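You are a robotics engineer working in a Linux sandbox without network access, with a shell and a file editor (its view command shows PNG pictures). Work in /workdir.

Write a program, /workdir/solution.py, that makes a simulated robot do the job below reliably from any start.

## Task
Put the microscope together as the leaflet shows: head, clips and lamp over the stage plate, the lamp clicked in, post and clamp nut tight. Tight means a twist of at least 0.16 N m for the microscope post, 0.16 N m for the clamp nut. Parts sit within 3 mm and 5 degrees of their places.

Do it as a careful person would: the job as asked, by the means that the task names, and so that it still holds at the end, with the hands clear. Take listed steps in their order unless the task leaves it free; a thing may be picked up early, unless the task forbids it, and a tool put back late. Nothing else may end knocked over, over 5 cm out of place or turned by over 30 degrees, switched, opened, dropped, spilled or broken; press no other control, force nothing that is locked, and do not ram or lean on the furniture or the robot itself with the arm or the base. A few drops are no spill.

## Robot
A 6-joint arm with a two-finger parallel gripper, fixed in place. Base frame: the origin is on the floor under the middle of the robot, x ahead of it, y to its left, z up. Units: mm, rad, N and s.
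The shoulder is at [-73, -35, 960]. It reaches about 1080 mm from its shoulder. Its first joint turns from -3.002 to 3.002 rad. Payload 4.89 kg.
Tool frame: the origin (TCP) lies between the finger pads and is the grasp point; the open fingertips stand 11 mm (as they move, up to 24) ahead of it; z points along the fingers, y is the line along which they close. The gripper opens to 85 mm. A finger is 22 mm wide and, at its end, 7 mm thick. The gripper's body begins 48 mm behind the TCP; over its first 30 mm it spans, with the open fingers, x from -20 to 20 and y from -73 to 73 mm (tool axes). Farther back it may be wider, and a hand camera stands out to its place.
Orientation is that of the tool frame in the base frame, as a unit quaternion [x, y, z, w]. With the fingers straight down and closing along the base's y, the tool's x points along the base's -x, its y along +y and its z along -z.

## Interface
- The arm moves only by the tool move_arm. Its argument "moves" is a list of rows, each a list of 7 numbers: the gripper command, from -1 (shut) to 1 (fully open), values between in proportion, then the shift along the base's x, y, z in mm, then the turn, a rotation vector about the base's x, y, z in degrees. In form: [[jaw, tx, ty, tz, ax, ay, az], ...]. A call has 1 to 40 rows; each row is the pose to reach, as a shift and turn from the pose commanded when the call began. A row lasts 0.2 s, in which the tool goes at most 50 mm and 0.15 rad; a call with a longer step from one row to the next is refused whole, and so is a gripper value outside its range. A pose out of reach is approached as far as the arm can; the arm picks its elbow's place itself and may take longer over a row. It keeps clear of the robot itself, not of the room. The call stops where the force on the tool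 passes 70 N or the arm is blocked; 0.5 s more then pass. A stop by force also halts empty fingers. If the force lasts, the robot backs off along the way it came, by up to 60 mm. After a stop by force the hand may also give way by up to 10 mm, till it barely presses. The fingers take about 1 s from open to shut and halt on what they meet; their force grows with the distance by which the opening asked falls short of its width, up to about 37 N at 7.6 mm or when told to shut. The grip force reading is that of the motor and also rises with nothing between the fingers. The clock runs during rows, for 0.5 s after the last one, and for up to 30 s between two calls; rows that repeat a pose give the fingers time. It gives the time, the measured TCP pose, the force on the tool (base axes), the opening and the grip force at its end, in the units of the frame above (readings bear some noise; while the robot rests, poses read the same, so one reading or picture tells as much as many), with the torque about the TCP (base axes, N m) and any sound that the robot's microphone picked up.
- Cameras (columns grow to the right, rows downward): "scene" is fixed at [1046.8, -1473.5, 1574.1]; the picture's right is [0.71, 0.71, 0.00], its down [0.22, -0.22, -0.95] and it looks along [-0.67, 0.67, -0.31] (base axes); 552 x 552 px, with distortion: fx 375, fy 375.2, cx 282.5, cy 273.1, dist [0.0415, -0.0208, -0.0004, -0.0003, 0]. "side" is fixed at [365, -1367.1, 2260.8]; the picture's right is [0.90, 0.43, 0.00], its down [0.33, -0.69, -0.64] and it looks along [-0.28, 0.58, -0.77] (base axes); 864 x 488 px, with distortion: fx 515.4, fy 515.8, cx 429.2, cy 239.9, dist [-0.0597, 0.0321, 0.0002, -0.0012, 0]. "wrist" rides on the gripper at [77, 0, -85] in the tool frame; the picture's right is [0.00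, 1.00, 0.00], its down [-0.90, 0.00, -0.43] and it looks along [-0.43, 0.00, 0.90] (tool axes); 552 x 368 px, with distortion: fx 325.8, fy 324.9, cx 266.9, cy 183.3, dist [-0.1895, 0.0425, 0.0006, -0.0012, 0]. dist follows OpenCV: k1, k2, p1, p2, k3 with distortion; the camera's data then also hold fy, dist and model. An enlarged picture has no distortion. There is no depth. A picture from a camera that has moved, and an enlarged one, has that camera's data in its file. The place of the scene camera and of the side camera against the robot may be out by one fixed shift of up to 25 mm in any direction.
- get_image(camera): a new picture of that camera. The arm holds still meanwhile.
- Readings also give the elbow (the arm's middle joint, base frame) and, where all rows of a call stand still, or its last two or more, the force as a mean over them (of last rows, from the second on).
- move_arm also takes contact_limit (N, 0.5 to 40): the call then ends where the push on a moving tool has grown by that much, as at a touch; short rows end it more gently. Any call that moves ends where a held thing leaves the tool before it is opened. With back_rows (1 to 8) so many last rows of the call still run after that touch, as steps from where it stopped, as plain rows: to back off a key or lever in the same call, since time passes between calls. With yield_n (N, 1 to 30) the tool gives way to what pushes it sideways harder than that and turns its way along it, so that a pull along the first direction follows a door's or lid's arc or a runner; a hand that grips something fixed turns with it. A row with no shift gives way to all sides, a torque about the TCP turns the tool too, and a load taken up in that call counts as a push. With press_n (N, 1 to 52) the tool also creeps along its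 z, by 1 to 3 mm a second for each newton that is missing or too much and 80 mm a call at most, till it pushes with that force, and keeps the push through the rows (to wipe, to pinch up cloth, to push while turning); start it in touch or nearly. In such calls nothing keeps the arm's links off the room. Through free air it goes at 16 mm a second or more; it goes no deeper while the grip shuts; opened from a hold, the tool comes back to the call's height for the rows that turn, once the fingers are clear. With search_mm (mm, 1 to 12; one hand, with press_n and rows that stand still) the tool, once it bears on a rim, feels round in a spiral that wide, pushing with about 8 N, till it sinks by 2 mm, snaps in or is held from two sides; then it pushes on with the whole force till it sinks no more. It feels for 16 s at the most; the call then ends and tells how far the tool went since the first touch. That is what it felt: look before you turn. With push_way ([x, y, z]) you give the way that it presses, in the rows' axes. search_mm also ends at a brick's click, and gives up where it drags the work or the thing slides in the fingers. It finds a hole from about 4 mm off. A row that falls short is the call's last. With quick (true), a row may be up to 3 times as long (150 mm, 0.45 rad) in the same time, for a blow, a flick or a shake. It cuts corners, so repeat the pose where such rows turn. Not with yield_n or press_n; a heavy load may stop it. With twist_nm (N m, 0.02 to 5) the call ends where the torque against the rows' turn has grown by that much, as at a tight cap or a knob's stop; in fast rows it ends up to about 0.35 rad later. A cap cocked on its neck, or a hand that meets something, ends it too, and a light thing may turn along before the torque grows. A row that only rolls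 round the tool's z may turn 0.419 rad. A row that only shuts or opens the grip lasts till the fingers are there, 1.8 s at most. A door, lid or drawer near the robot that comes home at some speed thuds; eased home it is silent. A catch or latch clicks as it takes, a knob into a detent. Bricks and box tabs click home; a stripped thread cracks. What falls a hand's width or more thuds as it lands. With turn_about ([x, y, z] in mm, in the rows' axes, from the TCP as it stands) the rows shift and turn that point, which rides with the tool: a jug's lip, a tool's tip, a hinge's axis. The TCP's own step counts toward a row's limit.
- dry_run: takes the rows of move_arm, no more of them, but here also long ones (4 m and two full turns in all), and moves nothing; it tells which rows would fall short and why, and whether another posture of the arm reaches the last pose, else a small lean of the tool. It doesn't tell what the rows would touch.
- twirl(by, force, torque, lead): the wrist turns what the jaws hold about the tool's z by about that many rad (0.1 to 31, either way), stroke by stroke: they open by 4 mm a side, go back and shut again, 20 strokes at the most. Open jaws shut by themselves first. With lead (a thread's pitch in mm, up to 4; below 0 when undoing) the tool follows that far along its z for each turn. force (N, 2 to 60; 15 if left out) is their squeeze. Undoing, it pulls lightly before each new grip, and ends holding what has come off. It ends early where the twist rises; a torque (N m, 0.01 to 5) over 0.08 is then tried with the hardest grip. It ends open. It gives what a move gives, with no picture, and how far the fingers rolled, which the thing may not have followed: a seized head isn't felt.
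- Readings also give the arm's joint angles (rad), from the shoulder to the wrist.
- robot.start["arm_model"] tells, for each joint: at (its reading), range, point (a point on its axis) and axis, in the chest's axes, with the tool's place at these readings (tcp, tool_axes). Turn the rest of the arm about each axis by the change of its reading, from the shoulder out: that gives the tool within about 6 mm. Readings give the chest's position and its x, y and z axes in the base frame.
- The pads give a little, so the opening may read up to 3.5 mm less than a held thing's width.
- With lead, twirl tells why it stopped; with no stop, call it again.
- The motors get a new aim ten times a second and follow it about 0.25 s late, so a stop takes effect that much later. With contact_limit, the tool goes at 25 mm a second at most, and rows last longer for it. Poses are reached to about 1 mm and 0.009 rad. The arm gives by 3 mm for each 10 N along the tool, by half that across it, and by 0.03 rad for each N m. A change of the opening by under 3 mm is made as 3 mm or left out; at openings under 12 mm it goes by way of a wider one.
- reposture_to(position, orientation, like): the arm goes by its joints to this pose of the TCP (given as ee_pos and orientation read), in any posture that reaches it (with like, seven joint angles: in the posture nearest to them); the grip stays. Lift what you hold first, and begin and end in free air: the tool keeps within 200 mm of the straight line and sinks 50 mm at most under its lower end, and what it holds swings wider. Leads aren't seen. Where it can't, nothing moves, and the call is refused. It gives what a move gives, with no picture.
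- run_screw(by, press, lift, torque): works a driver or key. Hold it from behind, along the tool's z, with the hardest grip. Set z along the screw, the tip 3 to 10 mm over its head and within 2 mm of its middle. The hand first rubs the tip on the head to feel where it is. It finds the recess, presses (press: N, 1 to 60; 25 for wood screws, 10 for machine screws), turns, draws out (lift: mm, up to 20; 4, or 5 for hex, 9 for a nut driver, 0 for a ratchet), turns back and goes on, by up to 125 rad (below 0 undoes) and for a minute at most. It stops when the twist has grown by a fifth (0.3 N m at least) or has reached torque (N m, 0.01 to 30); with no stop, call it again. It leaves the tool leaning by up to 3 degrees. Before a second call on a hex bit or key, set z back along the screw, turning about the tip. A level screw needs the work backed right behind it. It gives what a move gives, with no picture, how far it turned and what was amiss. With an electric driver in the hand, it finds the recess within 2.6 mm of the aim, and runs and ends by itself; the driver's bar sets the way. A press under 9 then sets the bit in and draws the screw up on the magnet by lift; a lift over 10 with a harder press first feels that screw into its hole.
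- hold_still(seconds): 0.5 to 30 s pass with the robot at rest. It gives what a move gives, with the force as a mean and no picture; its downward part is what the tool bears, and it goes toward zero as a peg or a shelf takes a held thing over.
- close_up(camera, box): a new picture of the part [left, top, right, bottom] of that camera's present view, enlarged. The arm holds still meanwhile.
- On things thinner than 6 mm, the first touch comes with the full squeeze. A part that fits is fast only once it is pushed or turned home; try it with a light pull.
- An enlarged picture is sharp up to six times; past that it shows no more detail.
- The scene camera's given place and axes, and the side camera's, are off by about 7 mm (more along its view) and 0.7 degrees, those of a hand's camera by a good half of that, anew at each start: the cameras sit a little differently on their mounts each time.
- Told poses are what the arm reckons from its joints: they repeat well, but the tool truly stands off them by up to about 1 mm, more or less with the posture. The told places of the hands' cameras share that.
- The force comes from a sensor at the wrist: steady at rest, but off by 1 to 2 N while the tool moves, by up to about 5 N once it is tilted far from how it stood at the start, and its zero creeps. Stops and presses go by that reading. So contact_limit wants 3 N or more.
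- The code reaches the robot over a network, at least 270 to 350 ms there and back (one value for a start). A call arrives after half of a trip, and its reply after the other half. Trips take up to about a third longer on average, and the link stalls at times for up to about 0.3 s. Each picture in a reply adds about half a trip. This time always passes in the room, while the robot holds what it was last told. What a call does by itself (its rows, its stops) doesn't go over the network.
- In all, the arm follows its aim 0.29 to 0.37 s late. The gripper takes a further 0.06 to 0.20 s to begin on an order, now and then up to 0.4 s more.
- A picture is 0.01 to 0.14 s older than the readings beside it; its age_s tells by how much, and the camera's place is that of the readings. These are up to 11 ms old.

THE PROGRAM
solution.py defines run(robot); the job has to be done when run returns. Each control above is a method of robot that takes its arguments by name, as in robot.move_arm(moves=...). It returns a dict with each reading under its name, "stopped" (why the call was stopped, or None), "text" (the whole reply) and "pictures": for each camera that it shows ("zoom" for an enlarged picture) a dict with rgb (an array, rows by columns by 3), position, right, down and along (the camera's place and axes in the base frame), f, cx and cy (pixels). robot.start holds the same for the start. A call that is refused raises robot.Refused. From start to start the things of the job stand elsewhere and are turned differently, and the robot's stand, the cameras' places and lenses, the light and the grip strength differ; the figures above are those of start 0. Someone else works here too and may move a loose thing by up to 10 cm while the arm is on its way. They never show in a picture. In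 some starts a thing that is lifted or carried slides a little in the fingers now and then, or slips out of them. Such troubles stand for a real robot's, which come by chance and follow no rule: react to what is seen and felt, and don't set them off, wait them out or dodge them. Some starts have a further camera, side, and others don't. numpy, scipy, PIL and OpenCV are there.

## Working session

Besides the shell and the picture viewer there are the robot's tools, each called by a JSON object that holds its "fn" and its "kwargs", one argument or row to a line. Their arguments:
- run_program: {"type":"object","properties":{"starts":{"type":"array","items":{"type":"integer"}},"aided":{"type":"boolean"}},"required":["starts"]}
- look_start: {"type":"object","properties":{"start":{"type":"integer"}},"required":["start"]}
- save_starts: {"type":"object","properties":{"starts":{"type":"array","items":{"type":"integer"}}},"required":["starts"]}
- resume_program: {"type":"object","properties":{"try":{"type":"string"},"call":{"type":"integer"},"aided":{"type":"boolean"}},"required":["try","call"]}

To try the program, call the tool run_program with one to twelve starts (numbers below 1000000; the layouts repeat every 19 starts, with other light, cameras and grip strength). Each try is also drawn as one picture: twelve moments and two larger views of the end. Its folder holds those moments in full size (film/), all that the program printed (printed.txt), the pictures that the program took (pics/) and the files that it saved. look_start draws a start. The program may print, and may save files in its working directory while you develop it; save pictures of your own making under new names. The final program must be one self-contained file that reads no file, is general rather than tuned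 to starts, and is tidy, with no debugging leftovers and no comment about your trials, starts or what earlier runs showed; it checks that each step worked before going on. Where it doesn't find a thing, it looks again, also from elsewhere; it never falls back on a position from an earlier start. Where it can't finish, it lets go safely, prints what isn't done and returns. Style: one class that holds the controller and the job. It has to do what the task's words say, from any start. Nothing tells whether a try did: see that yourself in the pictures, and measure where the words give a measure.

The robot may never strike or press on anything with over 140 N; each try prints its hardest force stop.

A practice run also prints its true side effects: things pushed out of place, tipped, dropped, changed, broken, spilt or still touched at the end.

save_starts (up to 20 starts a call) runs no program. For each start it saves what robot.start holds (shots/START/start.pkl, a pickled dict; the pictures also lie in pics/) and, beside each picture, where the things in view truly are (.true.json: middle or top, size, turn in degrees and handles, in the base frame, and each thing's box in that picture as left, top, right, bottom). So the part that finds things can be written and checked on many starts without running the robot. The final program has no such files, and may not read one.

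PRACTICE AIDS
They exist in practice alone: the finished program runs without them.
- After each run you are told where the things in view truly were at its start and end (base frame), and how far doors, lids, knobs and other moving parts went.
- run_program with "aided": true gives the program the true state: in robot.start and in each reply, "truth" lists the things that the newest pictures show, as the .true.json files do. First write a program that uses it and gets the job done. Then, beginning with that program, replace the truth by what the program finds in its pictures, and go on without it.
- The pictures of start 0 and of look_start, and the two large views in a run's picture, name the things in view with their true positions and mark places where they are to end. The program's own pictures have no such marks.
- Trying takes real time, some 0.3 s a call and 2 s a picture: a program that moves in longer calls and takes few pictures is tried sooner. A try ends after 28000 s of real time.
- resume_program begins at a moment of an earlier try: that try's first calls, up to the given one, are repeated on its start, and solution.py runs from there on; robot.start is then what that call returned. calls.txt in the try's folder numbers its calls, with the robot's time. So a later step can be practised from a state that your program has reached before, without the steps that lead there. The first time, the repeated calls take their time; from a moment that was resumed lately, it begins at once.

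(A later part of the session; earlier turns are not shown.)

```bash
cd /workdir; python3 -c "
import pickle,json,numpy as np
from PIL import Image
for i in range(19):
    s=pickle.load(open(f'shots/{i}/start.pkl','rb'))
    print('START',i,s['ee_pos'],s['orientation'],s['joint angles'],s['chest position'],list(s['pictures']), s['pictures']['scene']['position'])
    t=json.load(open(f'shots/{i}/pics/000_scene.true.json'))
    for o in t['things']: print('   ',o['name'],o['centre'],o['size'],o['yaw'],o['tilt'],o['foot_top_z'])
"; python3 -c "
from PIL import Image
import pickle
for cam in ['scene','side']:
    ims=[]
    for i in range(19):
        s=pickle.load(open(f'/workdir/shots/{i}/start.pkl','rb'))
        if cam in s['pictures']: ims.append(Image.fromarray(s['pictures'][cam]['rgb']))
    w,h=ims[0].size
    n=5 if cam=='scene' else 4
    sc=0.7 if cam=='scene' else 0.55
    W,H=int(w*sc),int(h*sc)
    M=Image.new('RGB',(W*n,H*((len(ims)+n-1)//n)))
    for k,im in enumerate(ims): M.paste(im.resize((W,H)),((k%n)*W,(k//n)*H))
    M.save(f'/workdir/pics/all_{cam}.png')
"
```

```text
START 0 [-224.9, 552.2, 1063.6] [0.0, 1.0, 0.0, 0.0] [1.829, 0.286, 0.0, 1.443, 1.73, 1.571, 1.831] [0.1, 0.1, 960.0] ['scene', 'wrist', 'side'] [ 1046.8 -1473.5  1574.1]
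    round stage plate [187.0, 823.0, 754.0] [58.0, 58.0, 7.0] -47.0 0 [751.0, 758.0]
    stage clip [134.0, 742.0, 758.0] [12.0, 50.0, 23.0] -47.0 0 [747.0, 770.0]
    stop ring [89.0, 841.0, 750.0] [36.0, 36.0, 12.0] -47.0 0 [744.0, 756.0]
    focus arm [46.0, 917.0, 764.0] [59.0, 130.0, 40.0] -47.0 0 [744.0, 784.0]
    microscope head [438.0, 439.0, 797.0] [88.0, 52.0, 106.0] -87.0 0 [744.0, 850.0]
    eyepiece [350.0, 553.0, 766.0] [29.0, 29.0, 44.0] -46.0 0 [744.0, 788.0]
    eyepiece [395.0, 506.0, 766.0] [29.0, 29.0, 44.0] -46.0 0 [744.0, 788.0]
    spot lamp [421.0, 542.0, 752.0] [32.0, 34.0, 71.0] -84.0 90 [729.0, 775.0]
    microscope post [140.0, 888.0, 811.0] [26.0, 26.0, 134.0] -47.0 0 [744.0, 877.0]
    clamp nut [47.0, 802.0, 753.0] [30.0, 30.0, 18.0] -47.0 0 [744.0, 762.0]
START 1 [-103.7, 551.0, 1056.4] [0.0, 1.0, 0.0, 0.0] [1.623, 0.178, 0.0, 1.599, 1.777, 1.571, 1.625] [0.1, -0.0, 960.0] ['scene', 'wrist', 'side'] [  756.  -1669.6  1573.6]
    round stage plate [163.0, 791.0, 754.0] [58.0, 58.0, 7.0] -49.0 0 [751.0, 758.0]
    stage clip [53.0, 727.0, 749.0] [12.0, 50.0, 23.0] -11.0 18 [731.0, 768.0]
    stage clip [106.0, 713.0, 758.0] [12.0, 50.0, 23.0] -49.0 0 [747.0, 770.0]
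    stop ring [65.0, 813.0, 750.0] [36.0, 36.0, 12.0] -49.0 0 [744.0, 756.0]
    focus arm [25.0, 890.0, 764.0] [59.0, 130.0, 40.0] -49.0 0 [744.0, 784.0]
    microscope head [479.0, 458.0, 797.0] [88.0, 52.0, 106.0] -53.0 0 [744.0, 850.0]
    eyepiece [324.0, 515.0, 766.0] [29.0, 29.0, 44.0] -53.0 0 [744.0, 788.0]
    eyepiece [393.0, 401.0, 766.0] [29.0, 29.0, 44.0] -138.0 0 [744.0, 788.0]
    spot lamp [446.0, 542.0, 752.0] [32.0, 34.0, 71.0] -92.0 90 [729.0, 775.0]
    microscope post [118.0, 858.0, 811.0] [26.0, 26.0, 134.0] -49.0 0 [744.0, 877.0]
    clamp nut [22.0, 776.0, 753.0] [30.0, 30.0, 18.0] -49.0 0 [744.0, 762.0]
START 2 [355.8, 354.8, 1019.5] [0.0, 1.0, 0.0, 0.0] [0.581, -0.072, 0.0, 1.958, 1.888, 1.571, 0.583] [0.1, 0.1, 960.0] ['scene', 'wrist', 'side'] [  482.2 -1596.4  1466.7]
    round stage plate [265.0, 682.0, 754.0] [58.0, 58.0, 7.0] -45.0 0 [751.0, 758.0]
    stage clip [182.0, 632.0, 758.0] [12.0, 50.0, 23.0] -45.0 0 [747.0, 770.0]
    stage clip [215.0, 600.0, 758.0] [12.0, 50.0, 23.0] -45.0 0 [747.0, 770.0]
    stop ring [166.0, 696.0, 750.0] [36.0, 36.0, 12.0] -45.0 0 [744.0, 756.0]
    focus arm [120.0, 771.0, 764.0] [59.0, 130.0, 40.0] -45.0 0 [744.0, 784.0]
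    microscope head [570.0, 419.0, 797.0] [88.0, 52.0, 106.0] -170.0 0 [744.0, 850.0]
    eyepiece [418.0, 393.0, 766.0] [29.0, 29.0, 44.0] -44.0 0 [744.0, 788.0]
    eyepiece [539.0, 313.0, 766.0] [29.0, 29.0, 44.0] 71.0 0 [744.0, 788.0]
    spot lamp [501.0, 462.0, 783.0] [32.0, 34.0, 71.0] -44.0 0 [747.0, 819.0]
    microscope post [216.0, 746.0, 811.0] [26.0, 26.0, 134.0] -45.0 0 [744.0, 877.0]
    clamp nut [126.0, 656.0, 753.0] [30.0, 30.0, 18.0] -45.0 0 [744.0, 762.0]
    blue parts tray [517.0, 374.0, 748.0] [280.0, 210.0, 17.0] -44.0 0 [740.0, 757.0]
    microscope foot [357.0, 555.0, 759.0] [121.0, 171.0, 39.0] -45.0 0 [740.0, 779.0]
START 3 [531.7, 317.8, 1005.7] [-0.001, 1.0, 0.0, 0.001] [0.356, 0.195, 0.0, 1.712, 1.908, 1.573, 0.354] [0.0, 0.0, 959.9] ['scene', 'wrist', 'side'] [ 224.4  802.9 2112.1]
    round stage plate [269.0, 690.0, 754.0] [58.0, 58.0, 7.0] -48.0 0 [751.0, 758.0]
    stage clip [152.0, 630.0, 752.0] [12.0, 50.0, 23.0] -53.0 10 [737.0, 768.0]
    stage clip [214.0, 611.0, 758.0] [12.0, 50.0, 23.0] -48.0 0 [747.0, 770.0]
    stop ring [171.0, 710.0, 750.0] [36.0, 36.0, 12.0] -48.0 0 [744.0, 756.0]
    focus arm [129.0, 787.0, 764.0] [59.0, 130.0, 40.0] -48.0 0 [744.0, 784.0]
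    microscope head [569.0, 359.0, 797.0] [88.0, 52.0, 106.0] -52.0 0 [744.0, 850.0]
    eyepiece [413.0, 414.0, 766.0] [29.0, 29.0, 44.0] -52.0 0 [744.0, 788.0]
    eyepiece [453.0, 363.0, 766.0] [29.0, 29.0, 44.0] -52.0 0 [744.0, 788.0]
    spot lamp [486.0, 437.0, 752.0] [32.0, 34.0, 71.0] -114.0 90 [729.0, 775.0]
    microscope post [223.0, 757.0, 811.0] [26.0, 26.0, 134.0] -48.0 0 [744.0, 877.0]
    clamp nut [128.0, 673.0, 753.0] [30.0, 30.0, 18.0] -48.0 0 [744.0, 762.0]
    blue parts tray [509.0, 381.0, 748.0] [280.0, 210.0, 17.0] -52.0 0 [740.0, 757.0]
    microscope foot [357.0, 555.0, 759.0] [121.0, 171.0, 39.0] -45.0 0 [740.0, 779.0]
START 4 [311.2, 471.1, 995.5] [0.0, 1.0, 0.0, 0.0] [0.827, 0.124, 0.0, 1.824, 1.948, 1.571, 0.827] [0.1, 0.1, 960.2] ['scene', 'wrist', 'side'] [  627.2 -1504.1  1300.8]
    round stage plate [264.0, 801.0, 754.0] [58.0, 58.0, 7.0] -34.0 0 [751.0, 758.0]
    stage clip [192.0, 737.0, 758.0] [12.0, 50.0, 23.0] -34.0 0 [747.0, 770.0]
    stage clip [230.0, 711.0, 758.0] [12.0, 50.0, 23.0] -34.0 0 [747.0, 770.0]
    stop ring [178.0, 793.0, 750.0] [36.0, 36.0, 12.0] 131.0 0 [744.0, 756.0]
    focus arm [105.0, 861.0, 764.0] [59.0, 130.0, 40.0] -34.0 0 [744.0, 784.0]
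    microscope head [518.0, 338.0, 797.0] [88.0, 52.0, 106.0] 20.0 0 [744.0, 850.0]
    eyepiece [380.0, 435.0, 766.0] [29.0, 29.0, 44.0] -50.0 0 [744.0, 788.0]
    eyepiece [519.0, 454.0, 766.0] [29.0, 29.0, 44.0] -49.0 0 [744.0, 788.0]
    spot lamp [449.0, 460.0, 752.0] [32.0, 34.0, 71.0] -12.0 90 [729.0, 775.0]
    microscope post [203.0, 855.0, 811.0] [26.0, 26.0, 134.0] -34.0 0 [744.0, 877.0]
    clamp nut [132.0, 750.0, 753.0] [30.0, 30.0, 18.0] -34.0 0 [744.0, 762.0]
    microscope foot [357.0, 626.0, 759.0] [121.0, 171.0, 39.0] -45.0 0 [740.0, 779.0]
    blue parts tray [477.0, 406.0, 748.0] [280.0, 210.0, 17.0] -50.0 0 [740.0, 757.0]
    microscope leaflet [559.0, 796.0, 873.0] [420.0, 193.0, 265.0] -49.0 0 [740.0, 1005.0]
    blue parts tray [168.0, 812.0, 748.0] [280.0, 210.0, 17.0] -34.0 0 [740.0, 757.0]
START 5 [223.9, 379.3, 1063.6] [0.0, 1.0, 0.0, 0.0] [0.833, -0.225, 0.0, 1.972, 1.747, 1.571, 0.833] [0.1, 0.0, 960.2] ['scene', 'wrist', 'side'] [  267.5 -1621.2  1233.7]
    round stage plate [232.0, 797.0, 754.0] [58.0, 58.0, 7.0] -47.0 0 [751.0, 758.0]
    stage clip [127.0, 721.0, 752.0] [12.0, 50.0, 23.0] -36.0 10 [737.0, 768.0]
    stage clip [179.0, 716.0, 758.0] [12.0, 50.0, 23.0] -47.0 0 [747.0, 770.0]
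    stop ring [134.0, 815.0, 750.0] [36.0, 36.0, 12.0] -47.0 0 [744.0, 756.0]
    focus arm [91.0, 891.0, 764.0] [59.0, 130.0, 40.0] -47.0 0 [744.0, 784.0]
    microscope head [525.0, 447.0, 797.0] [88.0, 52.0, 106.0] -39.0 0 [744.0, 850.0]
    eyepiece [360.0, 466.0, 766.0] [29.0, 29.0, 44.0] -39.0 0 [744.0, 788.0]
    eyepiece [467.0, 415.0, 766.0] [29.0, 29.0, 44.0] 51.0 0 [744.0, 788.0]
    spot lamp [430.0, 528.0, 752.0] [32.0, 34.0, 71.0] -130.0 90 [729.0, 775.0]
    microscope post [185.0, 863.0, 811.0] [26.0, 26.0, 134.0] -47.0 0 [744.0, 877.0]
    clamp nut [92.0, 776.0, 753.0] [30.0, 30.0, 18.0] -47.0 0 [744.0, 762.0]
    blue parts tray [461.0, 455.0, 748.0] [280.0, 210.0, 17.0] -39.0 0 [740.0, 757.0]
    microscope foot [322.0, 661.0, 759.0] [121.0, 171.0, 39.0] -45.0 0 [740.0, 779.0]
START 6 [302.8, 427.7, 1088.6] [0.001, 1.0, 0.0, 0.0] [0.778, -0.035, 0.0, 1.745, 1.709, 1.571, 0.78] [0.1, -0.1, 960.0] ['scene', 'wrist', 'side'] [ -429.9 -1415.9  1540.9]
    round stage plate [547.0, 449.0, 754.0] [58.0, 58.0, 7.0] -104.0 0 [751.0, 758.0]
    stage clip [462.0, 495.0, 758.0] [12.0, 50.0, 23.0] -104.0 0 [747.0, 770.0]
    stage clip [451.0, 450.0, 758.0] [12.0, 50.0, 23.0] -104.0 0 [747.0, 770.0]
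    stop ring [509.0, 542.0, 750.0] [36.0, 36.0, 12.0] -104.0 0 [744.0, 756.0]
    focus arm [550.0, 619.0, 764.0] [59.0, 130.0, 40.0] -104.0 0 [744.0, 784.0]
    microscope head [570.0, 65.0, 797.0] [88.0, 52.0, 106.0] 105.0 0 [744.0, 850.0]
    eyepiece [438.0, 100.0, 766.0] [29.0, 29.0, 44.0] -76.0 0 [744.0, 788.0]
    eyepiece [502.0, 78.0, 766.0] [29.0, 29.0, 44.0] 113.0 0 [744.0, 788.0]
    spot lamp [484.0, -6.0, 752.0] [32.0, 34.0, 71.0] -165.0 90 [729.0, 775.0]
    microscope post [577.0, 524.0, 811.0] [26.0, 26.0, 134.0] -104.0 0 [744.0, 877.0]
    clamp nut [454.0, 556.0, 753.0] [30.0, 30.0, 18.0] -104.0 0 [744.0, 762.0]
    blue parts tray [525.0, 543.0, 748.0] [280.0, 210.0, 17.0] -104.0 0 [740.0, 757.0]
    microscope foot [545.0, 290.0, 759.0] [121.0, 171.0, 39.0] -90.0 0 [740.0, 779.0]
START 7 [95.7, 448.5, 999.1] [0.001, 1.0, 0.001, -0.001] [1.187, -0.086, 0.0, 2.028, 1.943, 1.569, 1.189] [0.0, 0.1, 960.0] ['scene', 'wrist', 'side'] [1438.4 -654.1 1424.2]
    round stage plate [265.0, 753.0, 754.0] [58.0, 58.0, 7.0] -45.0 0 [751.0, 758.0]
    stage clip [182.0, 703.0, 758.0] [12.0, 50.0, 23.0] -45.0 0 [747.0, 770.0]
    stage clip [215.0, 670.0, 758.0] [12.0, 50.0, 23.0] -45.0 0 [747.0, 770.0]
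    stop ring [157.0, 789.0, 750.0] [36.0, 36.0, 12.0] -134.0 0 [744.0, 756.0]
    focus arm [120.0, 841.0, 764.0] [59.0, 130.0, 40.0] -45.0 0 [744.0, 784.0]
    microscope head [518.0, 354.0, 797.0] [88.0, 52.0, 106.0] 82.0 0 [744.0, 850.0]
    eyepiece [402.0, 469.0, 766.0] [29.0, 29.0, 44.0] -52.0 0 [744.0, 788.0]
    eyepiece [453.0, 449.0, 766.0] [29.0, 29.0, 44.0] -32.0 0 [744.0, 788.0]
    spot lamp [502.0, 501.0, 753.0] [32.0, 34.0, 71.0] -9.0 79 [727.0, 780.0]
    microscope post [216.0, 817.0, 811.0] [26.0, 26.0, 134.0] -45.0 0 [744.0, 877.0]
    clamp nut [126.0, 727.0, 753.0] [30.0, 30.0, 18.0] -45.0 0 [744.0, 762.0]
    microscope foot [357.0, 626.0, 759.0] [121.0, 171.0, 39.0] -45.0 0 [740.0, 779.0]
    blue parts tray [173.0, 781.0, 748.0] [280.0, 210.0, 17.0] -45.0 0 [740.0, 757.0]
START 8 [123.6, 628.2, 1058.8] [0.0, 1.0, 0.0, 0.0] [1.257, 0.312, 0.0, 1.422, 1.733, 1.571, 1.257] [-0.1, -0.2, 960.1] ['scene', 'wrist', 'side'] [  254.1 -1651.6  1332.4]
    round stage plate [231.0, 720.0, 754.0] [58.0, 58.0, 7.0] -43.0 0 [751.0, 758.0]
    stage clip [149.0, 667.0, 758.0] [12.0, 50.0, 23.0] -43.0 0 [747.0, 770.0]
    stage clip [183.0, 636.0, 758.0] [12.0, 50.0, 23.0] -43.0 0 [747.0, 770.0]
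    stop ring [141.0, 717.0, 750.0] [36.0, 36.0, 12.0] 132.0 0 [744.0, 756.0]
    focus arm [83.0, 804.0, 764.0] [59.0, 130.0, 40.0] -43.0 0 [744.0, 784.0]
    microscope head [501.0, 344.0, 797.0] [88.0, 52.0, 106.0] 65.0 0 [744.0, 850.0]
    eyepiece [382.0, 427.0, 766.0] [29.0, 29.0, 44.0] -41.0 0 [744.0, 788.0]
    eyepiece [414.0, 391.0, 766.0] [29.0, 29.0, 44.0] 132.0 0 [744.0, 788.0]
    spot lamp [450.0, 445.0, 752.0] [32.0, 34.0, 71.0] 149.0 90 [729.0, 775.0]
    microscope post [180.0, 782.0, 811.0] [26.0, 26.0, 134.0] -43.0 0 [744.0, 877.0]
    clamp nut [92.0, 690.0, 753.0] [30.0, 30.0, 18.0] -43.0 0 [744.0, 762.0]
    blue parts tray [138.0, 746.0, 748.0] [280.0, 210.0, 17.0] -43.0 0 [740.0, 757.0]
    microscope foot [322.0, 590.0, 759.0] [121.0, 171.0, 39.0] -45.0 0 [740.0, 779.0]
    microscope leaflet [447.0, 824.0, 873.0] [420.0, 193.0, 265.0] -51.0 0 [740.0, 1005.0]
START 9 [200.6, 504.3, 1029.5] [0.001, 1.0, 0.0, 0.0] [1.04, 0.073, 0.0, 1.789, 1.861, 1.571, 1.04] [0.1, -0.1, 959.9] ['scene', 'wrist', 'side'] [  650.6 -1638.1  1694.9]
    round stage plate [230.0, 859.0, 754.0] [58.0, 58.0, 7.0] -45.0 0 [751.0, 758.0]
    stage clip [147.0, 809.0, 758.0] [12.0, 50.0, 23.0] -45.0 0 [747.0, 770.0]
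    stage clip [180.0, 776.0, 758.0] [12.0, 50.0, 23.0] -45.0 0 [747.0, 770.0]
    stop ring [142.0, 882.0, 750.0] [36.0, 36.0, 12.0] -45.0 0 [744.0, 756.0]
    focus arm [85.0, 947.0, 764.0] [59.0, 130.0, 40.0] -45.0 0 [744.0, 784.0]
    microscope head [556.0, 550.0, 797.0] [88.0, 52.0, 106.0] -52.0 0 [744.0, 850.0]
    eyepiece [400.0, 605.0, 766.0] [29.0, 29.0, 44.0] -52.0 0 [744.0, 788.0]
    eyepiece [483.0, 649.0, 766.0] [29.0, 29.0, 44.0] 87.0 0 [744.0, 788.0]
    spot lamp [483.0, 523.0, 752.0] [32.0, 34.0, 71.0] 89.0 90 [729.0, 775.0]
    microscope post [180.0, 923.0, 811.0] [26.0, 26.0, 134.0] -45.0 0 [744.0, 877.0]
    clamp nut [91.0, 833.0, 753.0] [30.0, 30.0, 18.0] -45.0 0 [744.0, 762.0]
    microscope foot [322.0, 732.0, 759.0] [121.0, 171.0, 39.0] -45.0 0 [740.0, 779.0]
    blue parts tray [496.0, 572.0, 748.0] [280.0, 210.0, 17.0] -52.0 0 [740.0, 757.0]
START 10 [279.2, 476.6, 1035.2] [0.0, 1.0, 0.0, 0.0] [0.881, 0.072, 0.0, 1.775, 1.845, 1.571, 0.881] [-0.1, 0.0, 960.0] ['scene', 'wrist', 'side'] [ 1469.1 -1241.   1298.3]
    round stage plate [230.0, 788.0, 754.0] [58.0, 58.0, 7.0] -45.0 0 [751.0, 758.0]
    stage clip [147.0, 738.0, 758.0] [12.0, 50.0, 23.0] -45.0 0 [747.0, 770.0]
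    stage clip [180.0, 706.0, 758.0] [12.0, 50.0, 23.0] -45.0 0 [747.0, 770.0]
    stop ring [131.0, 803.0, 750.0] [36.0, 36.0, 12.0] -45.0 0 [744.0, 756.0]
    focus arm [85.0, 877.0, 764.0] [59.0, 130.0, 40.0] -45.0 0 [744.0, 784.0]
    microscope head [540.0, 462.0, 797.0] [88.0, 52.0, 106.0] -45.0 0 [744.0, 850.0]
    eyepiece [378.0, 499.0, 766.0] [29.0, 29.0, 44.0] -45.0 0 [744.0, 788.0]
    eyepiece [397.0, 457.0, 766.0] [29.0, 29.0, 44.0] -39.0 0 [744.0, 788.0]
    spot lamp [512.0, 543.0, 752.0] [32.0, 34.0, 71.0] 71.0 90 [729.0, 775.0]
    microscope post [180.0, 852.0, 811.0] [26.0, 26.0, 134.0] -45.0 0 [744.0, 877.0]
    clamp nut [91.0, 762.0, 753.0] [30.0, 30.0, 18.0] -45.0 0 [744.0, 762.0]
    microscope foot [322.0, 661.0, 759.0] [121.0, 171.0, 39.0] -45.0 0 [740.0, 779.0]
    blue parts tray [477.0, 477.0, 748.0] [280.0, 210.0, 17.0] -45.0 0 [740.0, 757.0]
START 11 [60.9, 473.2, 1015.0] [0.0, 1.0, 0.0, 0.0] [1.283, -0.04, 0.0, 1.943, 1.902, 1.571, 1.283] [-0.1, -0.2, 960.1] ['scene', 'wrist', 'side'] [  545.4 -1453.2  1370.7]
    round stage plate [159.0, 788.0, 754.0] [58.0, 58.0, 7.0] -45.0 0 [751.0, 758.0]
    stage clip [69.0, 769.0, 752.0] [12.0, 50.0, 23.0] -39.0 168 [736.0, 769.0]
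    stage clip [109.0, 706.0, 758.0] [12.0, 50.0, 23.0] -45.0 0 [747.0, 770.0]
    stop ring [78.0, 808.0, 750.0] [36.0, 36.0, 12.0] -128.0 0 [744.0, 756.0]
    focus arm [14.0, 877.0, 764.0] [59.0, 130.0, 40.0] -45.0 0 [744.0, 784.0]
    microscope head [473.0, 476.0, 797.0] [88.0, 52.0, 106.0] -48.0 0 [744.0, 850.0]
    eyepiece [314.0, 521.0, 766.0] [29.0, 29.0, 44.0] -48.0 0 [744.0, 788.0]
    eyepiece [381.0, 418.0, 766.0] [29.0, 29.0, 44.0] -66.0 0 [744.0, 788.0]
    spot lamp [363.0, 525.0, 752.0] [32.0, 34.0, 71.0] -147.0 90 [729.0, 775.0]
    microscope post [110.0, 852.0, 811.0] [26.0, 26.0, 134.0] -45.0 0 [744.0, 877.0]
    clamp nut [39.0, 773.0, 753.0] [30.0, 30.0, 18.0] -69.0 0 [744.0, 762.0]
    microscope foot [251.0, 661.0, 759.0] [121.0, 171.0, 39.0] -45.0 0 [740.0, 779.0]
    blue parts tray [67.0, 817.0, 748.0] [280.0, 210.0, 17.0] -45.0 0 [740.0, 757.0]
    blue parts tray [411.0, 495.0, 748.0] [280.0, 210.0, 17.0] -48.0 0 [740.0, 757.0]
START 12 [229.8, 575.0, 1045.8] [0.0, 1.0, 0.0, 0.0] [1.058, 0.241, 0.0, 1.548, 1.789, 1.571, 1.058] [-0.0, 0.0, 960.1] ['scene', 'wrist', 'side'] [  918.7 -1297.1  1253.4]
    round stage plate [159.0, 718.0, 754.0] [58.0, 58.0, 7.0] -45.0 0 [751.0, 758.0]
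    stage clip [76.0, 668.0, 758.0] [12.0, 50.0, 23.0] -45.0 0 [747.0, 770.0]
    stage clip [109.0, 635.0, 758.0] [12.0, 50.0, 23.0] -45.0 0 [747.0, 770.0]
    stop ring [60.0, 732.0, 750.0] [36.0, 36.0, 12.0] -45.0 0 [744.0, 756.0]
    focus arm [14.0, 806.0, 764.0] [59.0, 130.0, 40.0] -45.0 0 [744.0, 784.0]
    microscope head [434.0, 334.0, 797.0] [88.0, 52.0, 106.0] -95.0 0 [744.0, 850.0]
    eyepiece [307.0, 384.0, 766.0] [29.0, 29.0, 44.0] -31.0 0 [744.0, 788.0]
    eyepiece [381.0, 433.0, 766.0] [29.0, 29.0, 44.0] -146.0 0 [744.0, 788.0]
    spot lamp [515.0, 416.0, 752.0] [32.0, 34.0, 71.0] 54.0 90 [729.0, 775.0]
    microscope post [110.0, 781.0, 811.0] [26.0, 26.0, 134.0] -45.0 0 [744.0, 877.0]
    clamp nut [20.0, 692.0, 753.0] [30.0, 30.0, 18.0] -45.0 0 [744.0, 762.0]
    microscope foot [251.0, 590.0, 759.0] [121.0, 171.0, 39.0] -45.0 0 [740.0, 779.0]
    microscope leaflet [475.0, 764.0, 873.0] [420.0, 193.0, 265.0] -44.0 0 [740.0, 1005.0]
    blue parts tray [67.0, 746.0, 748.0] [280.0, 210.0, 17.0] -45.0 0 [740.0, 757.0]
    blue parts tray [408.0, 387.0, 748.0] [280.0, 210.0, 17.0] -31.0 0 [740.0, 757.0]
START 13 [45.6, 566.0, 1009.9] [0.001, 1.0, 0.0, -0.001] [1.356, 0.187, 0.0, 1.71, 1.895, 1.569, 1.358] [0.1, -0.0, 959.8] ['scene', 'wrist', 'side'] [  598.1 -1903.9  1483.5]
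    round stage plate [207.0, 697.0, 754.0] [58.0, 58.0, 7.0] -43.0 0 [751.0, 758.0]
    stage clip [126.0, 643.0, 758.0] [12.0, 50.0, 23.0] -43.0 0 [747.0, 770.0]
    stage clip [160.0, 612.0, 758.0] [12.0, 50.0, 23.0] -43.0 0 [747.0, 770.0]
    stop ring [107.0, 707.0, 750.0] [36.0, 36.0, 12.0] -43.0 0 [744.0, 756.0]
    focus arm [58.0, 779.0, 764.0] [59.0, 130.0, 40.0] -43.0 0 [744.0, 784.0]
    microscope head [465.0, 290.0, 797.0] [88.0, 52.0, 106.0] 13.0 0 [744.0, 850.0]
    eyepiece [373.0, 422.0, 766.0] [29.0, 29.0, 44.0] -58.0 0 [744.0, 788.0]
    eyepiece [433.0, 379.0, 766.0] [29.0, 29.0, 44.0] 76.0 0 [744.0, 788.0]
    spot lamp [440.0, 445.0, 752.0] [32.0, 34.0, 71.0] -149.0 90 [729.0, 775.0]
    microscope post [155.0, 758.0, 811.0] [26.0, 26.0, 134.0] -43.0 0 [744.0, 877.0]
    clamp nut [69.0, 665.0, 753.0] [30.0, 30.0, 18.0] -43.0 0 [744.0, 762.0]
    blue parts tray [114.0, 721.0, 748.0] [280.0, 210.0, 17.0] -43.0 0 [740.0, 757.0]
    microscope foot [286.0, 555.0, 759.0] [121.0, 171.0, 39.0] -45.0 0 [740.0, 779.0]
START 14 [302.6, 387.4, 1015.3] [-0.001, 1.0, 0.0, 0.0] [0.714, -0.08, 0.0, 1.979, 1.899, 1.571, 0.714] [-0.0, -0.1, 960.0] ['scene', 'wrist', 'side'] [  619.7 -1802.2  1574.7]
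    round stage plate [230.0, 788.0, 754.0] [58.0, 58.0, 7.0] -45.0 0 [751.0, 758.0]
    stage clip [147.0, 738.0, 758.0] [12.0, 50.0, 23.0] -45.0 0 [747.0, 770.0]
    stage clip [180.0, 706.0, 758.0] [12.0, 50.0, 23.0] -45.0 0 [747.0, 770.0]
    stop ring [131.0, 803.0, 750.0] [36.0, 36.0, 12.0] -45.0 0 [744.0, 756.0]
    focus arm [85.0, 877.0, 764.0] [59.0, 130.0, 40.0] -45.0 0 [744.0, 784.0]
    microscope head [513.0, 513.0, 797.0] [88.0, 52.0, 106.0] -143.0 0 [744.0, 850.0]
    eyepiece [373.0, 490.0, 766.0] [29.0, 29.0, 44.0] -47.0 0 [744.0, 788.0]
    eyepiece [430.0, 468.0, 766.0] [29.0, 29.0, 44.0] 81.0 0 [744.0, 788.0]
    spot lamp [486.0, 374.0, 752.0] [32.0, 34.0, 71.0] 155.0 90 [729.0, 775.0]
    microscope post [180.0, 852.0, 811.0] [26.0, 26.0, 134.0] -45.0 0 [744.0, 877.0]
    clamp nut [91.0, 762.0, 753.0] [30.0, 30.0, 18.0] -45.0 0 [744.0, 762.0]
    blue parts tray [471.0, 465.0, 748.0] [280.0, 210.0, 17.0] -47.0 0 [740.0, 757.0]
    microscope foot [322.0, 661.0, 759.0] [121.0, 171.0, 39.0] -45.0 0 [740.0, 779.0]
START 15 [177.8, 482.8, 1021.7] [0.001, 1.0, 0.0, -0.001] [1.058, 0.014, 0.0, 1.873, 1.885, 1.569, 1.059] [0.0, 0.0, 960.1] ['scene', 'wrist', 'side'] [ 1007.  -1238.4  1289.1]
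    round stage plate [159.0, 718.0, 754.0] [58.0, 58.0, 7.0] -45.0 0 [751.0, 758.0]
    stage clip [96.0, 640.0, 752.0] [12.0, 50.0, 23.0] -49.0 168 [736.0, 769.0]
    stage clip [109.0, 635.0, 758.0] [12.0, 50.0, 23.0] -45.0 0 [747.0, 770.0]
    stop ring [67.0, 747.0, 750.0] [36.0, 36.0, 12.0] 75.0 0 [744.0, 756.0]
    focus arm [14.0, 806.0, 764.0] [59.0, 130.0, 40.0] -45.0 0 [744.0, 784.0]
    microscope head [486.0, 395.0, 797.0] [88.0, 52.0, 106.0] -50.0 0 [744.0, 850.0]
    eyepiece [328.0, 446.0, 766.0] [29.0, 29.0, 44.0] -50.0 0 [744.0, 788.0]
    eyepiece [417.0, 333.0, 766.0] [29.0, 29.0, 44.0] 82.0 0 [744.0, 788.0]
    spot lamp [355.0, 386.0, 752.0] [32.0, 34.0, 71.0] -175.0 90 [729.0, 775.0]
    microscope post [110.0, 781.0, 811.0] [26.0, 26.0, 134.0] -45.0 0 [744.0, 877.0]
    clamp nut [20.0, 692.0, 753.0] [30.0, 30.0, 18.0] -45.0 0 [744.0, 762.0]
    microscope foot [251.0, 590.0, 759.0] [121.0, 171.0, 39.0] -45.0 0 [740.0, 779.0]
    blue parts tray [425.0, 416.0, 748.0] [280.0, 210.0, 17.0] -50.0 0 [740.0, 757.0]
    blue parts tray [67.0, 746.0, 748.0] [280.0, 210.0, 17.0] -45.0 0 [740.0, 757.0]
START 16 [510.3, 320.8, 1070.4] [0.0, 1.0, 0.0, 0.0] [0.374, 0.119, 0.0, 1.63, 1.749, 1.569, 0.374] [0.0, -0.2, 959.9] ['scene', 'wrist', 'side'] [ 883.4  856.5 1738.4]
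    round stage plate [620.0, 495.0, 754.0] [58.0, 58.0, 7.0] -90.0 0 [751.0, 758.0]
    stage clip [534.0, 518.0, 758.0] [12.0, 50.0, 23.0] -73.0 0 [747.0, 770.0]
    stage clip [526.0, 472.0, 758.0] [12.0, 50.0, 23.0] -90.0 0 [747.0, 770.0]
    stop ring [560.0, 575.0, 750.0] [36.0, 36.0, 12.0] -90.0 0 [744.0, 756.0]
    focus arm [579.0, 660.0, 764.0] [59.0, 130.0, 40.0] -90.0 0 [744.0, 784.0]
    microscope head [599.0, 42.0, 797.0] [88.0, 52.0, 106.0] -100.0 0 [744.0, 850.0]
    eyepiece [535.0, 195.0, 766.0] [29.0, 29.0, 44.0] -100.0 0 [744.0, 788.0]
    eyepiece [505.0, 41.0, 766.0] [29.0, 29.0, 44.0] -12.0 0 [744.0, 788.0]
    spot lamp [647.0, 107.0, 753.0] [32.0, 34.0, 71.0] -106.0 88 [728.0, 777.0]
    microscope post [630.0, 575.0, 811.0] [26.0, 26.0, 134.0] -90.0 0 [744.0, 877.0]
    clamp nut [503.0, 575.0, 753.0] [30.0, 30.0, 18.0] -90.0 0 [744.0, 762.0]
    microscope foot [595.0, 340.0, 759.0] [121.0, 171.0, 39.0] -90.0 0 [740.0, 779.0]
    blue parts tray [575.0, 102.0, 748.0] [280.0, 210.0, 17.0] -100.0 0 [740.0, 757.0]
    blue parts tray [575.0, 580.0, 748.0] [280.0, 210.0, 17.0] -90.0 0 [740.0, 757.0]
    microscope leaflet [874.0, 289.0, 873.0] [420.0, 193.0, 265.0] -108.0 0 [740.0, 1005.0]
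START 17 [-81.8, 452.7, 1074.0] [0.001, 1.0, -0.001, 0.002] [1.59, -0.072, 0.0, 1.817, 1.744, 1.574, 1.59] [0.0, -0.0, 960.2] ['scene', 'wrist', 'side'] [  637.8 -1358.   1426.7]
    round stage plate [200.0, 831.0, 754.0] [58.0, 58.0, 7.0] -48.0 0 [751.0, 758.0]
    stage clip [115.0, 785.0, 758.0] [12.0, 50.0, 23.0] -48.0 0 [747.0, 770.0]
    stage clip [146.0, 751.0, 758.0] [12.0, 50.0, 23.0] -48.0 0 [747.0, 770.0]
    stop ring [102.0, 850.0, 750.0] [36.0, 36.0, 12.0] -48.0 0 [744.0, 756.0]
    focus arm [60.0, 927.0, 764.0] [59.0, 130.0, 40.0] -48.0 0 [744.0, 784.0]
    microscope head [501.0, 493.0, 797.0] [88.0, 52.0, 106.0] -32.0 0 [744.0, 850.0]
    eyepiece [335.0, 492.0, 766.0] [29.0, 29.0, 44.0] -32.0 0 [744.0, 788.0]
    eyepiece [416.0, 502.0, 766.0] [29.0, 29.0, 44.0] -141.0 0 [744.0, 788.0]
    spot lamp [466.0, 431.0, 752.0] [32.0, 34.0, 71.0] 79.0 90 [729.0, 775.0]
    microscope post [154.0, 897.0, 811.0] [26.0, 26.0, 134.0] -48.0 0 [744.0, 877.0]
    clamp nut [60.0, 812.0, 753.0] [30.0, 30.0, 18.0] -48.0 0 [744.0, 762.0]
START 18 [507.1, 374.2, 1064.7] [0.0, 1.0, 0.0, -0.001] [0.464, 0.194, 0.0, 1.557, 1.749, 1.569, 0.464] [0.0, -0.0, 960.0] ['scene', 'wrist', 'side'] [  51.8  991.8 2049.1]
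    round stage plate [187.0, 751.0, 754.0] [58.0, 58.0, 7.0] -42.0 0 [751.0, 758.0]
    stage clip [107.0, 697.0, 758.0] [12.0, 50.0, 23.0] -42.0 0 [747.0, 770.0]
    stage clip [141.0, 666.0, 758.0] [12.0, 50.0, 23.0] -42.0 0 [747.0, 770.0]
    stop ring [89.0, 788.0, 750.0] [36.0, 36.0, 12.0] -130.0 0 [744.0, 756.0]
    focus arm [38.0, 832.0, 764.0] [59.0, 130.0, 40.0] -42.0 0 [744.0, 784.0]
    microscope head [450.0, 365.0, 797.0] [88.0, 52.0, 106.0] 147.0 0 [744.0, 850.0]
    eyepiece [320.0, 457.0, 766.0] [29.0, 29.0, 44.0] -50.0 0 [744.0, 788.0]
    eyepiece [336.0, 408.0, 766.0] [29.0, 29.0, 44.0] -61.0 0 [744.0, 788.0]
    spot lamp [440.0, 471.0, 752.0] [32.0, 34.0, 71.0] 109.0 90 [729.0, 775.0]
    microscope post [134.0, 813.0, 811.0] [26.0, 26.0, 134.0] -42.0 0 [744.0, 877.0]
    clamp nut [75.0, 737.0, 753.0] [30.0, 30.0, 18.0] 131.0 0 [744.0, 762.0]
    blue parts tray [417.0, 428.0, 748.0] [280.0, 210.0, 17.0] -50.0 0 [740.0, 757.0]
```

View /workdir/pics/all_scene.png

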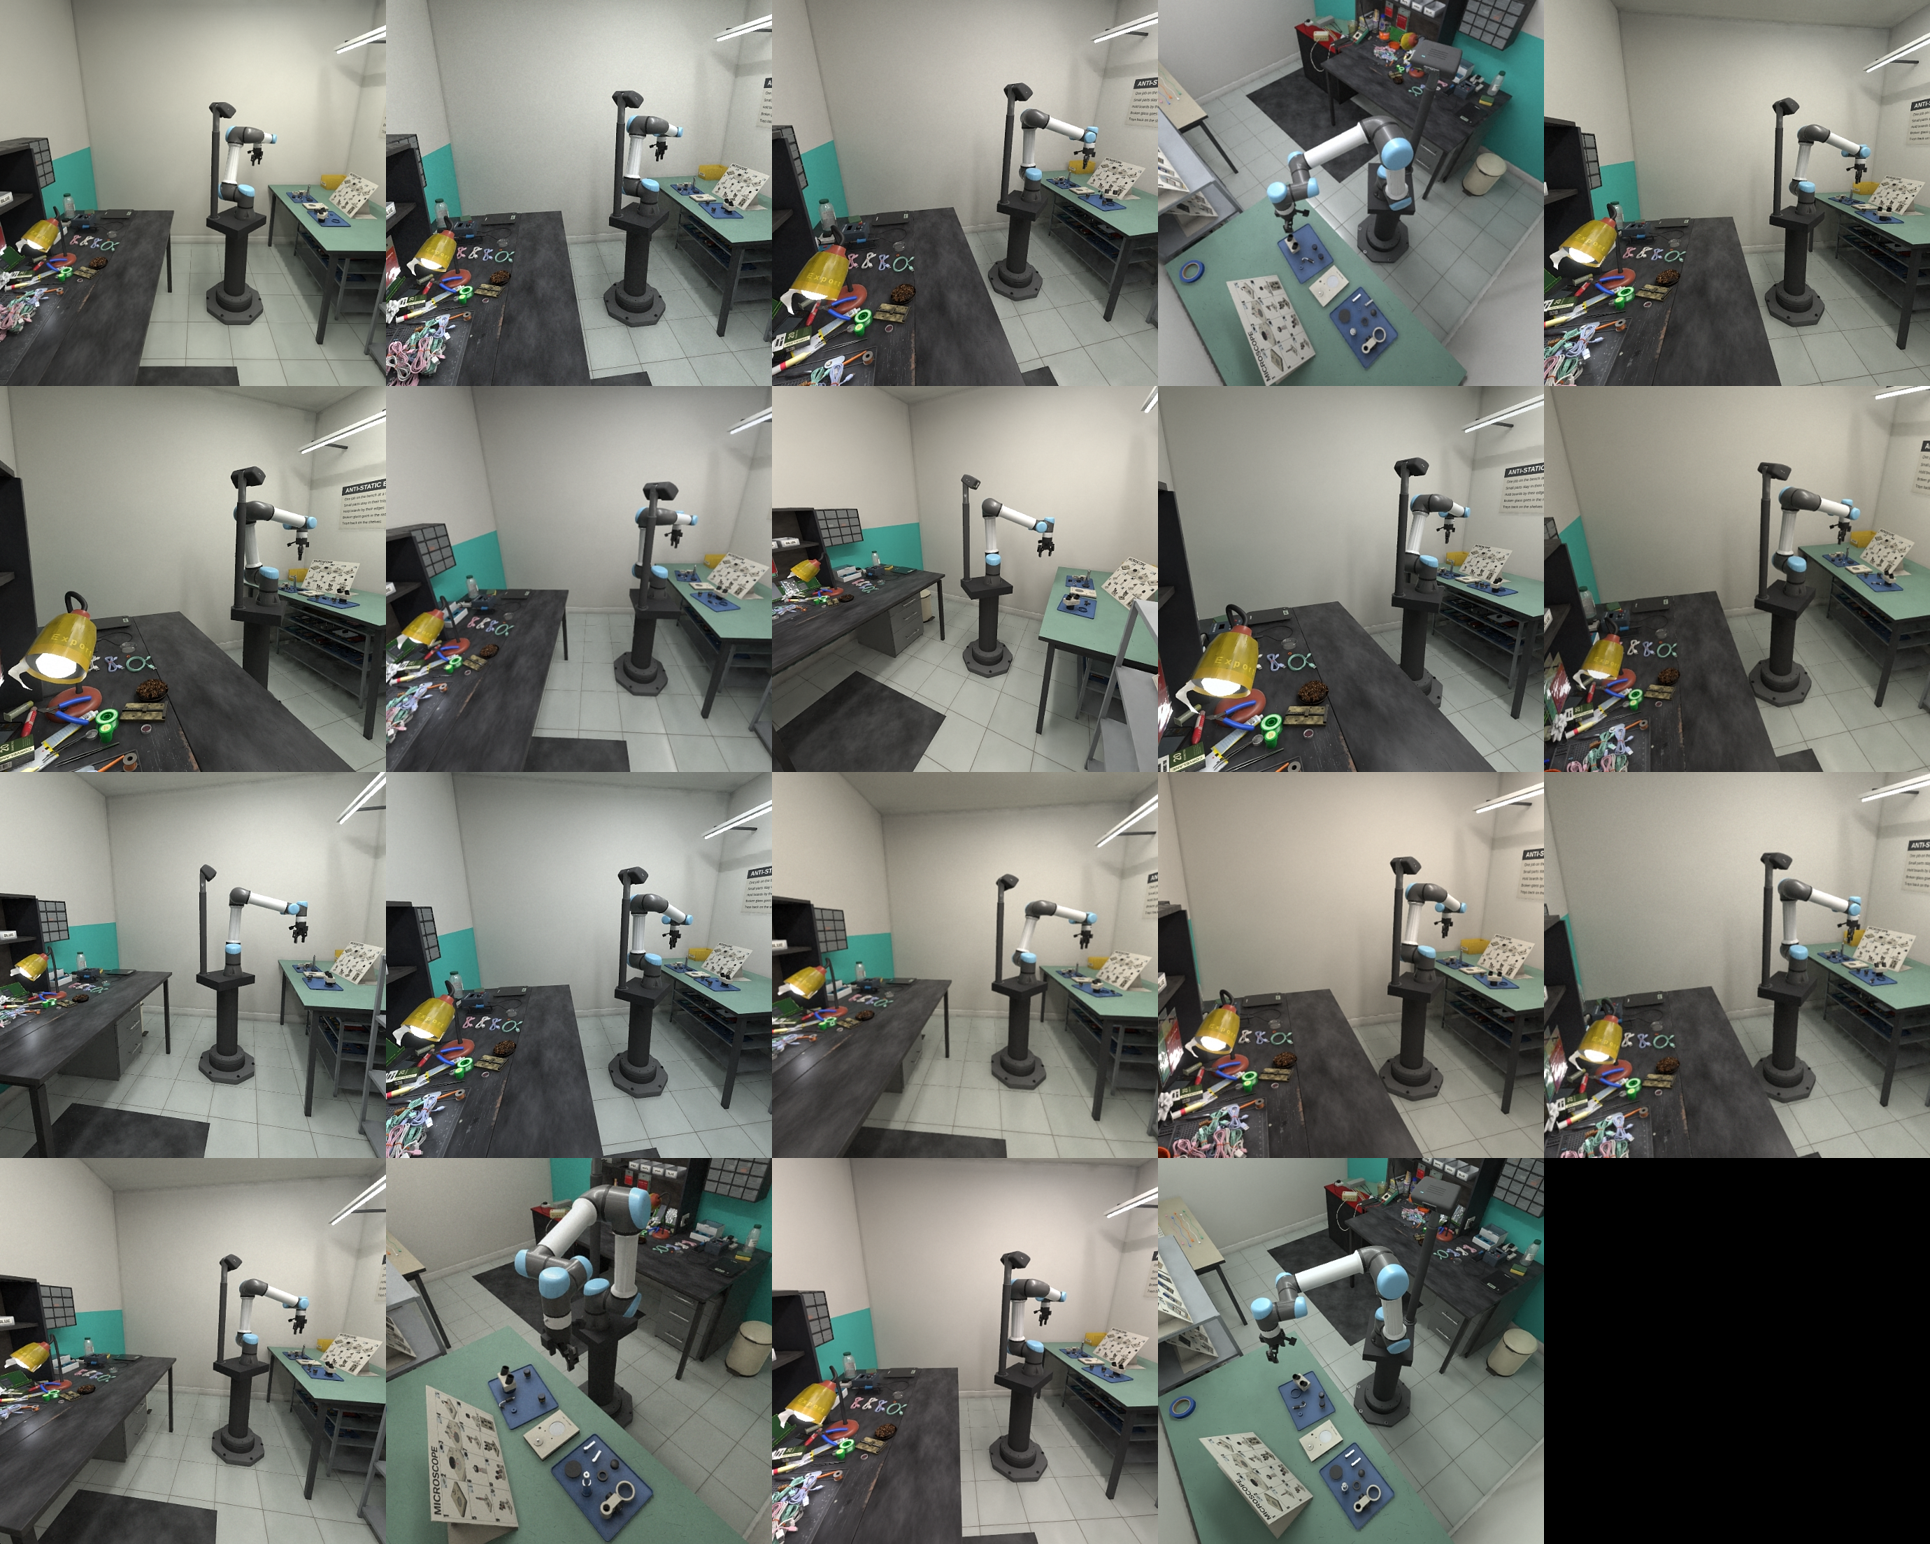

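```bash
mkdir -p /workdir/dev; cd /workdir; cat > dev/base.py <<'EOF'
import numpy as np, cv2, pickle
from scipy.spatial.transform import Rotation as Rot
from PIL import Image

def rz(deg): return Rot.from_euler('z', deg, degrees=True).as_matrix()
DOWN = np.diag([-1.0, 1.0, -1.0])

class B:
    def __init__(s, robot):
        s.r = robot; s.last = robot.start
        s.p = np.array(robot.start['ee_pos'], float)
        s.R = Rot.from_quat(robot.start['orientation']).as_matrix()
        s.jaw = 1.0; s.n = 0
    def go(s, p=None, R=None, jaw=None, step=45., astep=0.14, **kw):
        p = s.p if p is None else np.array(p, float); R = s.R if R is None else R
        if jaw is not None: s.jaw = jaw
        while True:
            d = p - s.p; rv = Rot.from_matrix(R @ s.R.T).as_rotvec()
            n = max(1, int(np.ceil(np.linalg.norm(d) / step)), int(np.ceil(np.linalg.norm(rv) / astep)))
            m = min(n, 40)
            rows = [[s.jaw, *(d * k / n), *np.degrees(rv * k / n)] for k in range(1, m + 1)]
            s.last = s.r.move_arm(moves=[[float(x) for x in r] for r in rows], **kw)
            s.p = s.p + d * m / n; s.R = Rot.from_rotvec(rv * m / n).as_matrix() @ s.R
            if m == n or s.last['stopped']: break
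        return s.last
    def shot(s, name, cam='wrist', box=None):
        r = s.r.get_image(camera=cam) if box is None else s.r.close_up(camera=cam, box=box)
        pic = r['pictures'].get('zoom') if box is not None else r['pictures'][cam]
        Image.fromarray(pic['rgb']).save(name + '.png')
        pickle.dump({k: v for k, v in r.items()}, open(name + '.pkl', 'wb'))
        return r
EOF
cat > dev/e1.py <<'EOF'
def run(robot):
    b = B(robot)
    print(robot.start['truth'])
    r = b.go([230, 620, 1100], rz(45) @ DOWN)
    print(r['text']); print(list(r), list(r['pictures']))
    r = b.shot('over'); print(r['text']); print(r['truth'])
    tilt = Rot.from_rotvec(np.radians(35) * np.array([0.707, -0.707, 0])).as_matrix()
    r = b.go([330, 720, 1000], tilt @ rz(45) @ DOWN)
    r = b.shot('leaf'); print(r['text']); print(r['truth'])
    r = b.shot('leafz', box=[100, 0, 450, 250]); print(r['text']); print({k:(v if k!='rgb' else v.shape) for k,v in r['pictures']['zoom'].items()})
EOF
cat dev/base.py dev/e1.py > solution.py
```

```text
(no output)
```

{"fn": "run_program", "kwargs": {
  "starts": [0],
  "aided": true
}}

```text
start 0: the program ran to its end; ended at 7 s after 5 calls; force stops 0; side effects: none; picture: runs/002_start0/film.png
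truly, at the start (base frame, mm): round stage plate middle [187.0, 823.0, 754.0], turned -47.0 degrees; stage clip middle [134.0, 742.0, 758.0], turned -47.0 degrees; stop ring middle [89.0, 841.0, 750.0], turned -47.0 degrees; focus arm middle [46.0, 917.0, 764.0], turned -47.0 degrees; microscope head middle [438.0, 439.0, 797.0], turned -87.0 degrees; eyepiece middle [350.0, 553.0, 766.0], turned -46.0 degrees; eyepiece middle [395.0, 506.0, 766.0], turned -46.0 degrees; spot lamp middle [421.0, 542.0, 752.0], turned -84.0 degrees; microscope post middle [140.0, 888.0, 811.0], turned -47.0 degrees; clamp nut middle [47.0, 802.0, 753.0], turned -47.0 degrees
truly, at the end (base frame, mm): round stage plate middle [187.0, 823.0, 754.0], turned -47.0 degrees; stop ring middle [89.0, 841.0, 750.0], turned -47.0 degrees; focus arm middle [46.0, 917.0, 764.0], turned -47.0 degrees; microscope head middle [438.0, 439.0, 797.0], turned -87.0 degrees; eyepiece middle [350.0, 553.0, 766.0], turned -46.0 degrees; eyepiece middle [395.0, 506.0, 766.0], turned -46.0 degrees; microscope post middle [140.0, 888.0, 811.0], turned -47.0 degrees; clamp nut middle [47.0, 802.0, 753.0], turned -47.0 degrees; microscope foot middle [286.0, 696.0, 759.0], turned -45.0 degrees; microscope leaflet middle [502.0, 890.0, 873.0], turned -49.0 degrees; blue parts tray middle [448.0, 530.0, 748.0], turned -46.0 degrees; blue parts tray middle [96.0, 855.0, 748.0], turned -47.0 degrees
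, 'foot_top_z': [744.0, 762.0]}, {'name': 'microscope foot', 'centre': [286.0, 696.0, 759.0], 'size': [121.0, 171.0, 39.0], 'yaw': -45.0, 'tilt': 0, 'foot_top_z': [740.0, 779.0]}, {'name': 'blue parts tray', 'centre': [448.0, 530.0, 748.0], 'size': [280.0, 210.0, 17.0], 'yaw': -46.0, 'tilt': 0, 'foot_top_z': [740.0, 757.0]}, {'name': 'blue parts tray', 'centre': [96.0, 855.0, 748.0], 'size': [280.0, 210.0, 17.0], 'yaw': -47.0, 'tilt': 0, 'foot_top_z': [740.0, 757.0]}]
taken
[{'name': 'round stage plate', 'centre': [187.0, 823.0, 754.0], 'size': [58.0, 58.0, 7.0], 'yaw': -47.0, 'tilt': 0, 'foot_top_z': [751.0, 758.0]}, {'name': 'stop ring', 'centre': [89.0, 841.0, 750.0], 'size': [36.0, 36.0, 12.0], 'yaw': -47.0, 'tilt': 0, 'foot_top_z': [744.0, 756.0]}, {'name': 'focus arm', 'centre': [46.0, 917.0, 764.0], 'size': [59.0, 130.0, 40.0], 'yaw': -47.0, 'tilt': 0, 'foot_top_z': [744.0, 784.0]}, {'name': 'microscope head', 'centre': [438.0, 439.0, 797.0], 'size': [88.0, 52.0, 106.0], 'yaw': -87.0, 'tilt': 0, 'foot_top_z': [744.0, 850.0]}, {'name': 'eyepiece', 'centre': [350.0, 553.0, 766.0], 'size': [29.0, 29.0, 44.0], 'yaw': -46.0, 'tilt': 0, 'foot_top_z': [744.0, 788.0]}, {'name': 'eyepiece', 'centre': [395.0, 506.0, 766.0], 'size': [29.0, 29.0, 44.0], 'yaw': -46.0, 'tilt': 0, 'foot_top_z': [744.0, 788.0]}, {'name': 'microscope post', 'centre': [140.0, 888.0, 811.0], 'size': [26.0, 26.0, 134.0], 'yaw': -47.0, 'tilt': 0, 'foot_top_z': [744.0, 877.0]}, {'name': 'clamp nut', 'centre': [47.0, 802.0, 753.0], 'size': [30.0, 30.0, 18.0], 'yaw': -47.0, 'tilt': 0, 'foot_top_z': [744.0, 762.0]}, {'name': 'microscope foot', 'centre': [286.0, 696.0, 759.0], 'size': [121.0, 171.0, 39.0], 'yaw': -45.0, 'tilt': 0, 'foot_top_z': [740.0, 779.0]}, {'name': 'microscope leaflet', 'centre': [502.0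, 890.0, 873.0], 'size': [420.0, 193.0, 265.0], 'yaw': -49.0, 'tilt': 0, 'foot_top_z': [740.0, 1005.0]}, {'name': 'blue parts tray', 'centre': [448.0, 530.0, 748.0], 'size': [280.0, 210.0, 17.0], 'yaw': -46.0, 'tilt': 0, 'foot_top_z': [740.0, 757.0]}, {'name': 'blue parts tray', 'centre': [96.0, 855.0, 748.0], 'size': [280.0, 210.0, 17.0], 'yaw': -47.0, 'tilt': 0, 'foot_top_z': [740.0, 757.0]}]
1.31 times; it has an f, cx and cy of its own
{'position': array([ 249.9,  641.1, 1026.4]), 'right': array([-0.7064,  0.7078, -0.0032]), 'down': array([0.3478, 0.3512, 0.8693]), 'along': array([ 0.6164,  0.6129, -0.4942]), 'f': 427.1, 'cx': 261.0, 'cy': 277.7, 'age_s': 0.016, 'rgb': (372, 552, 3)}
```

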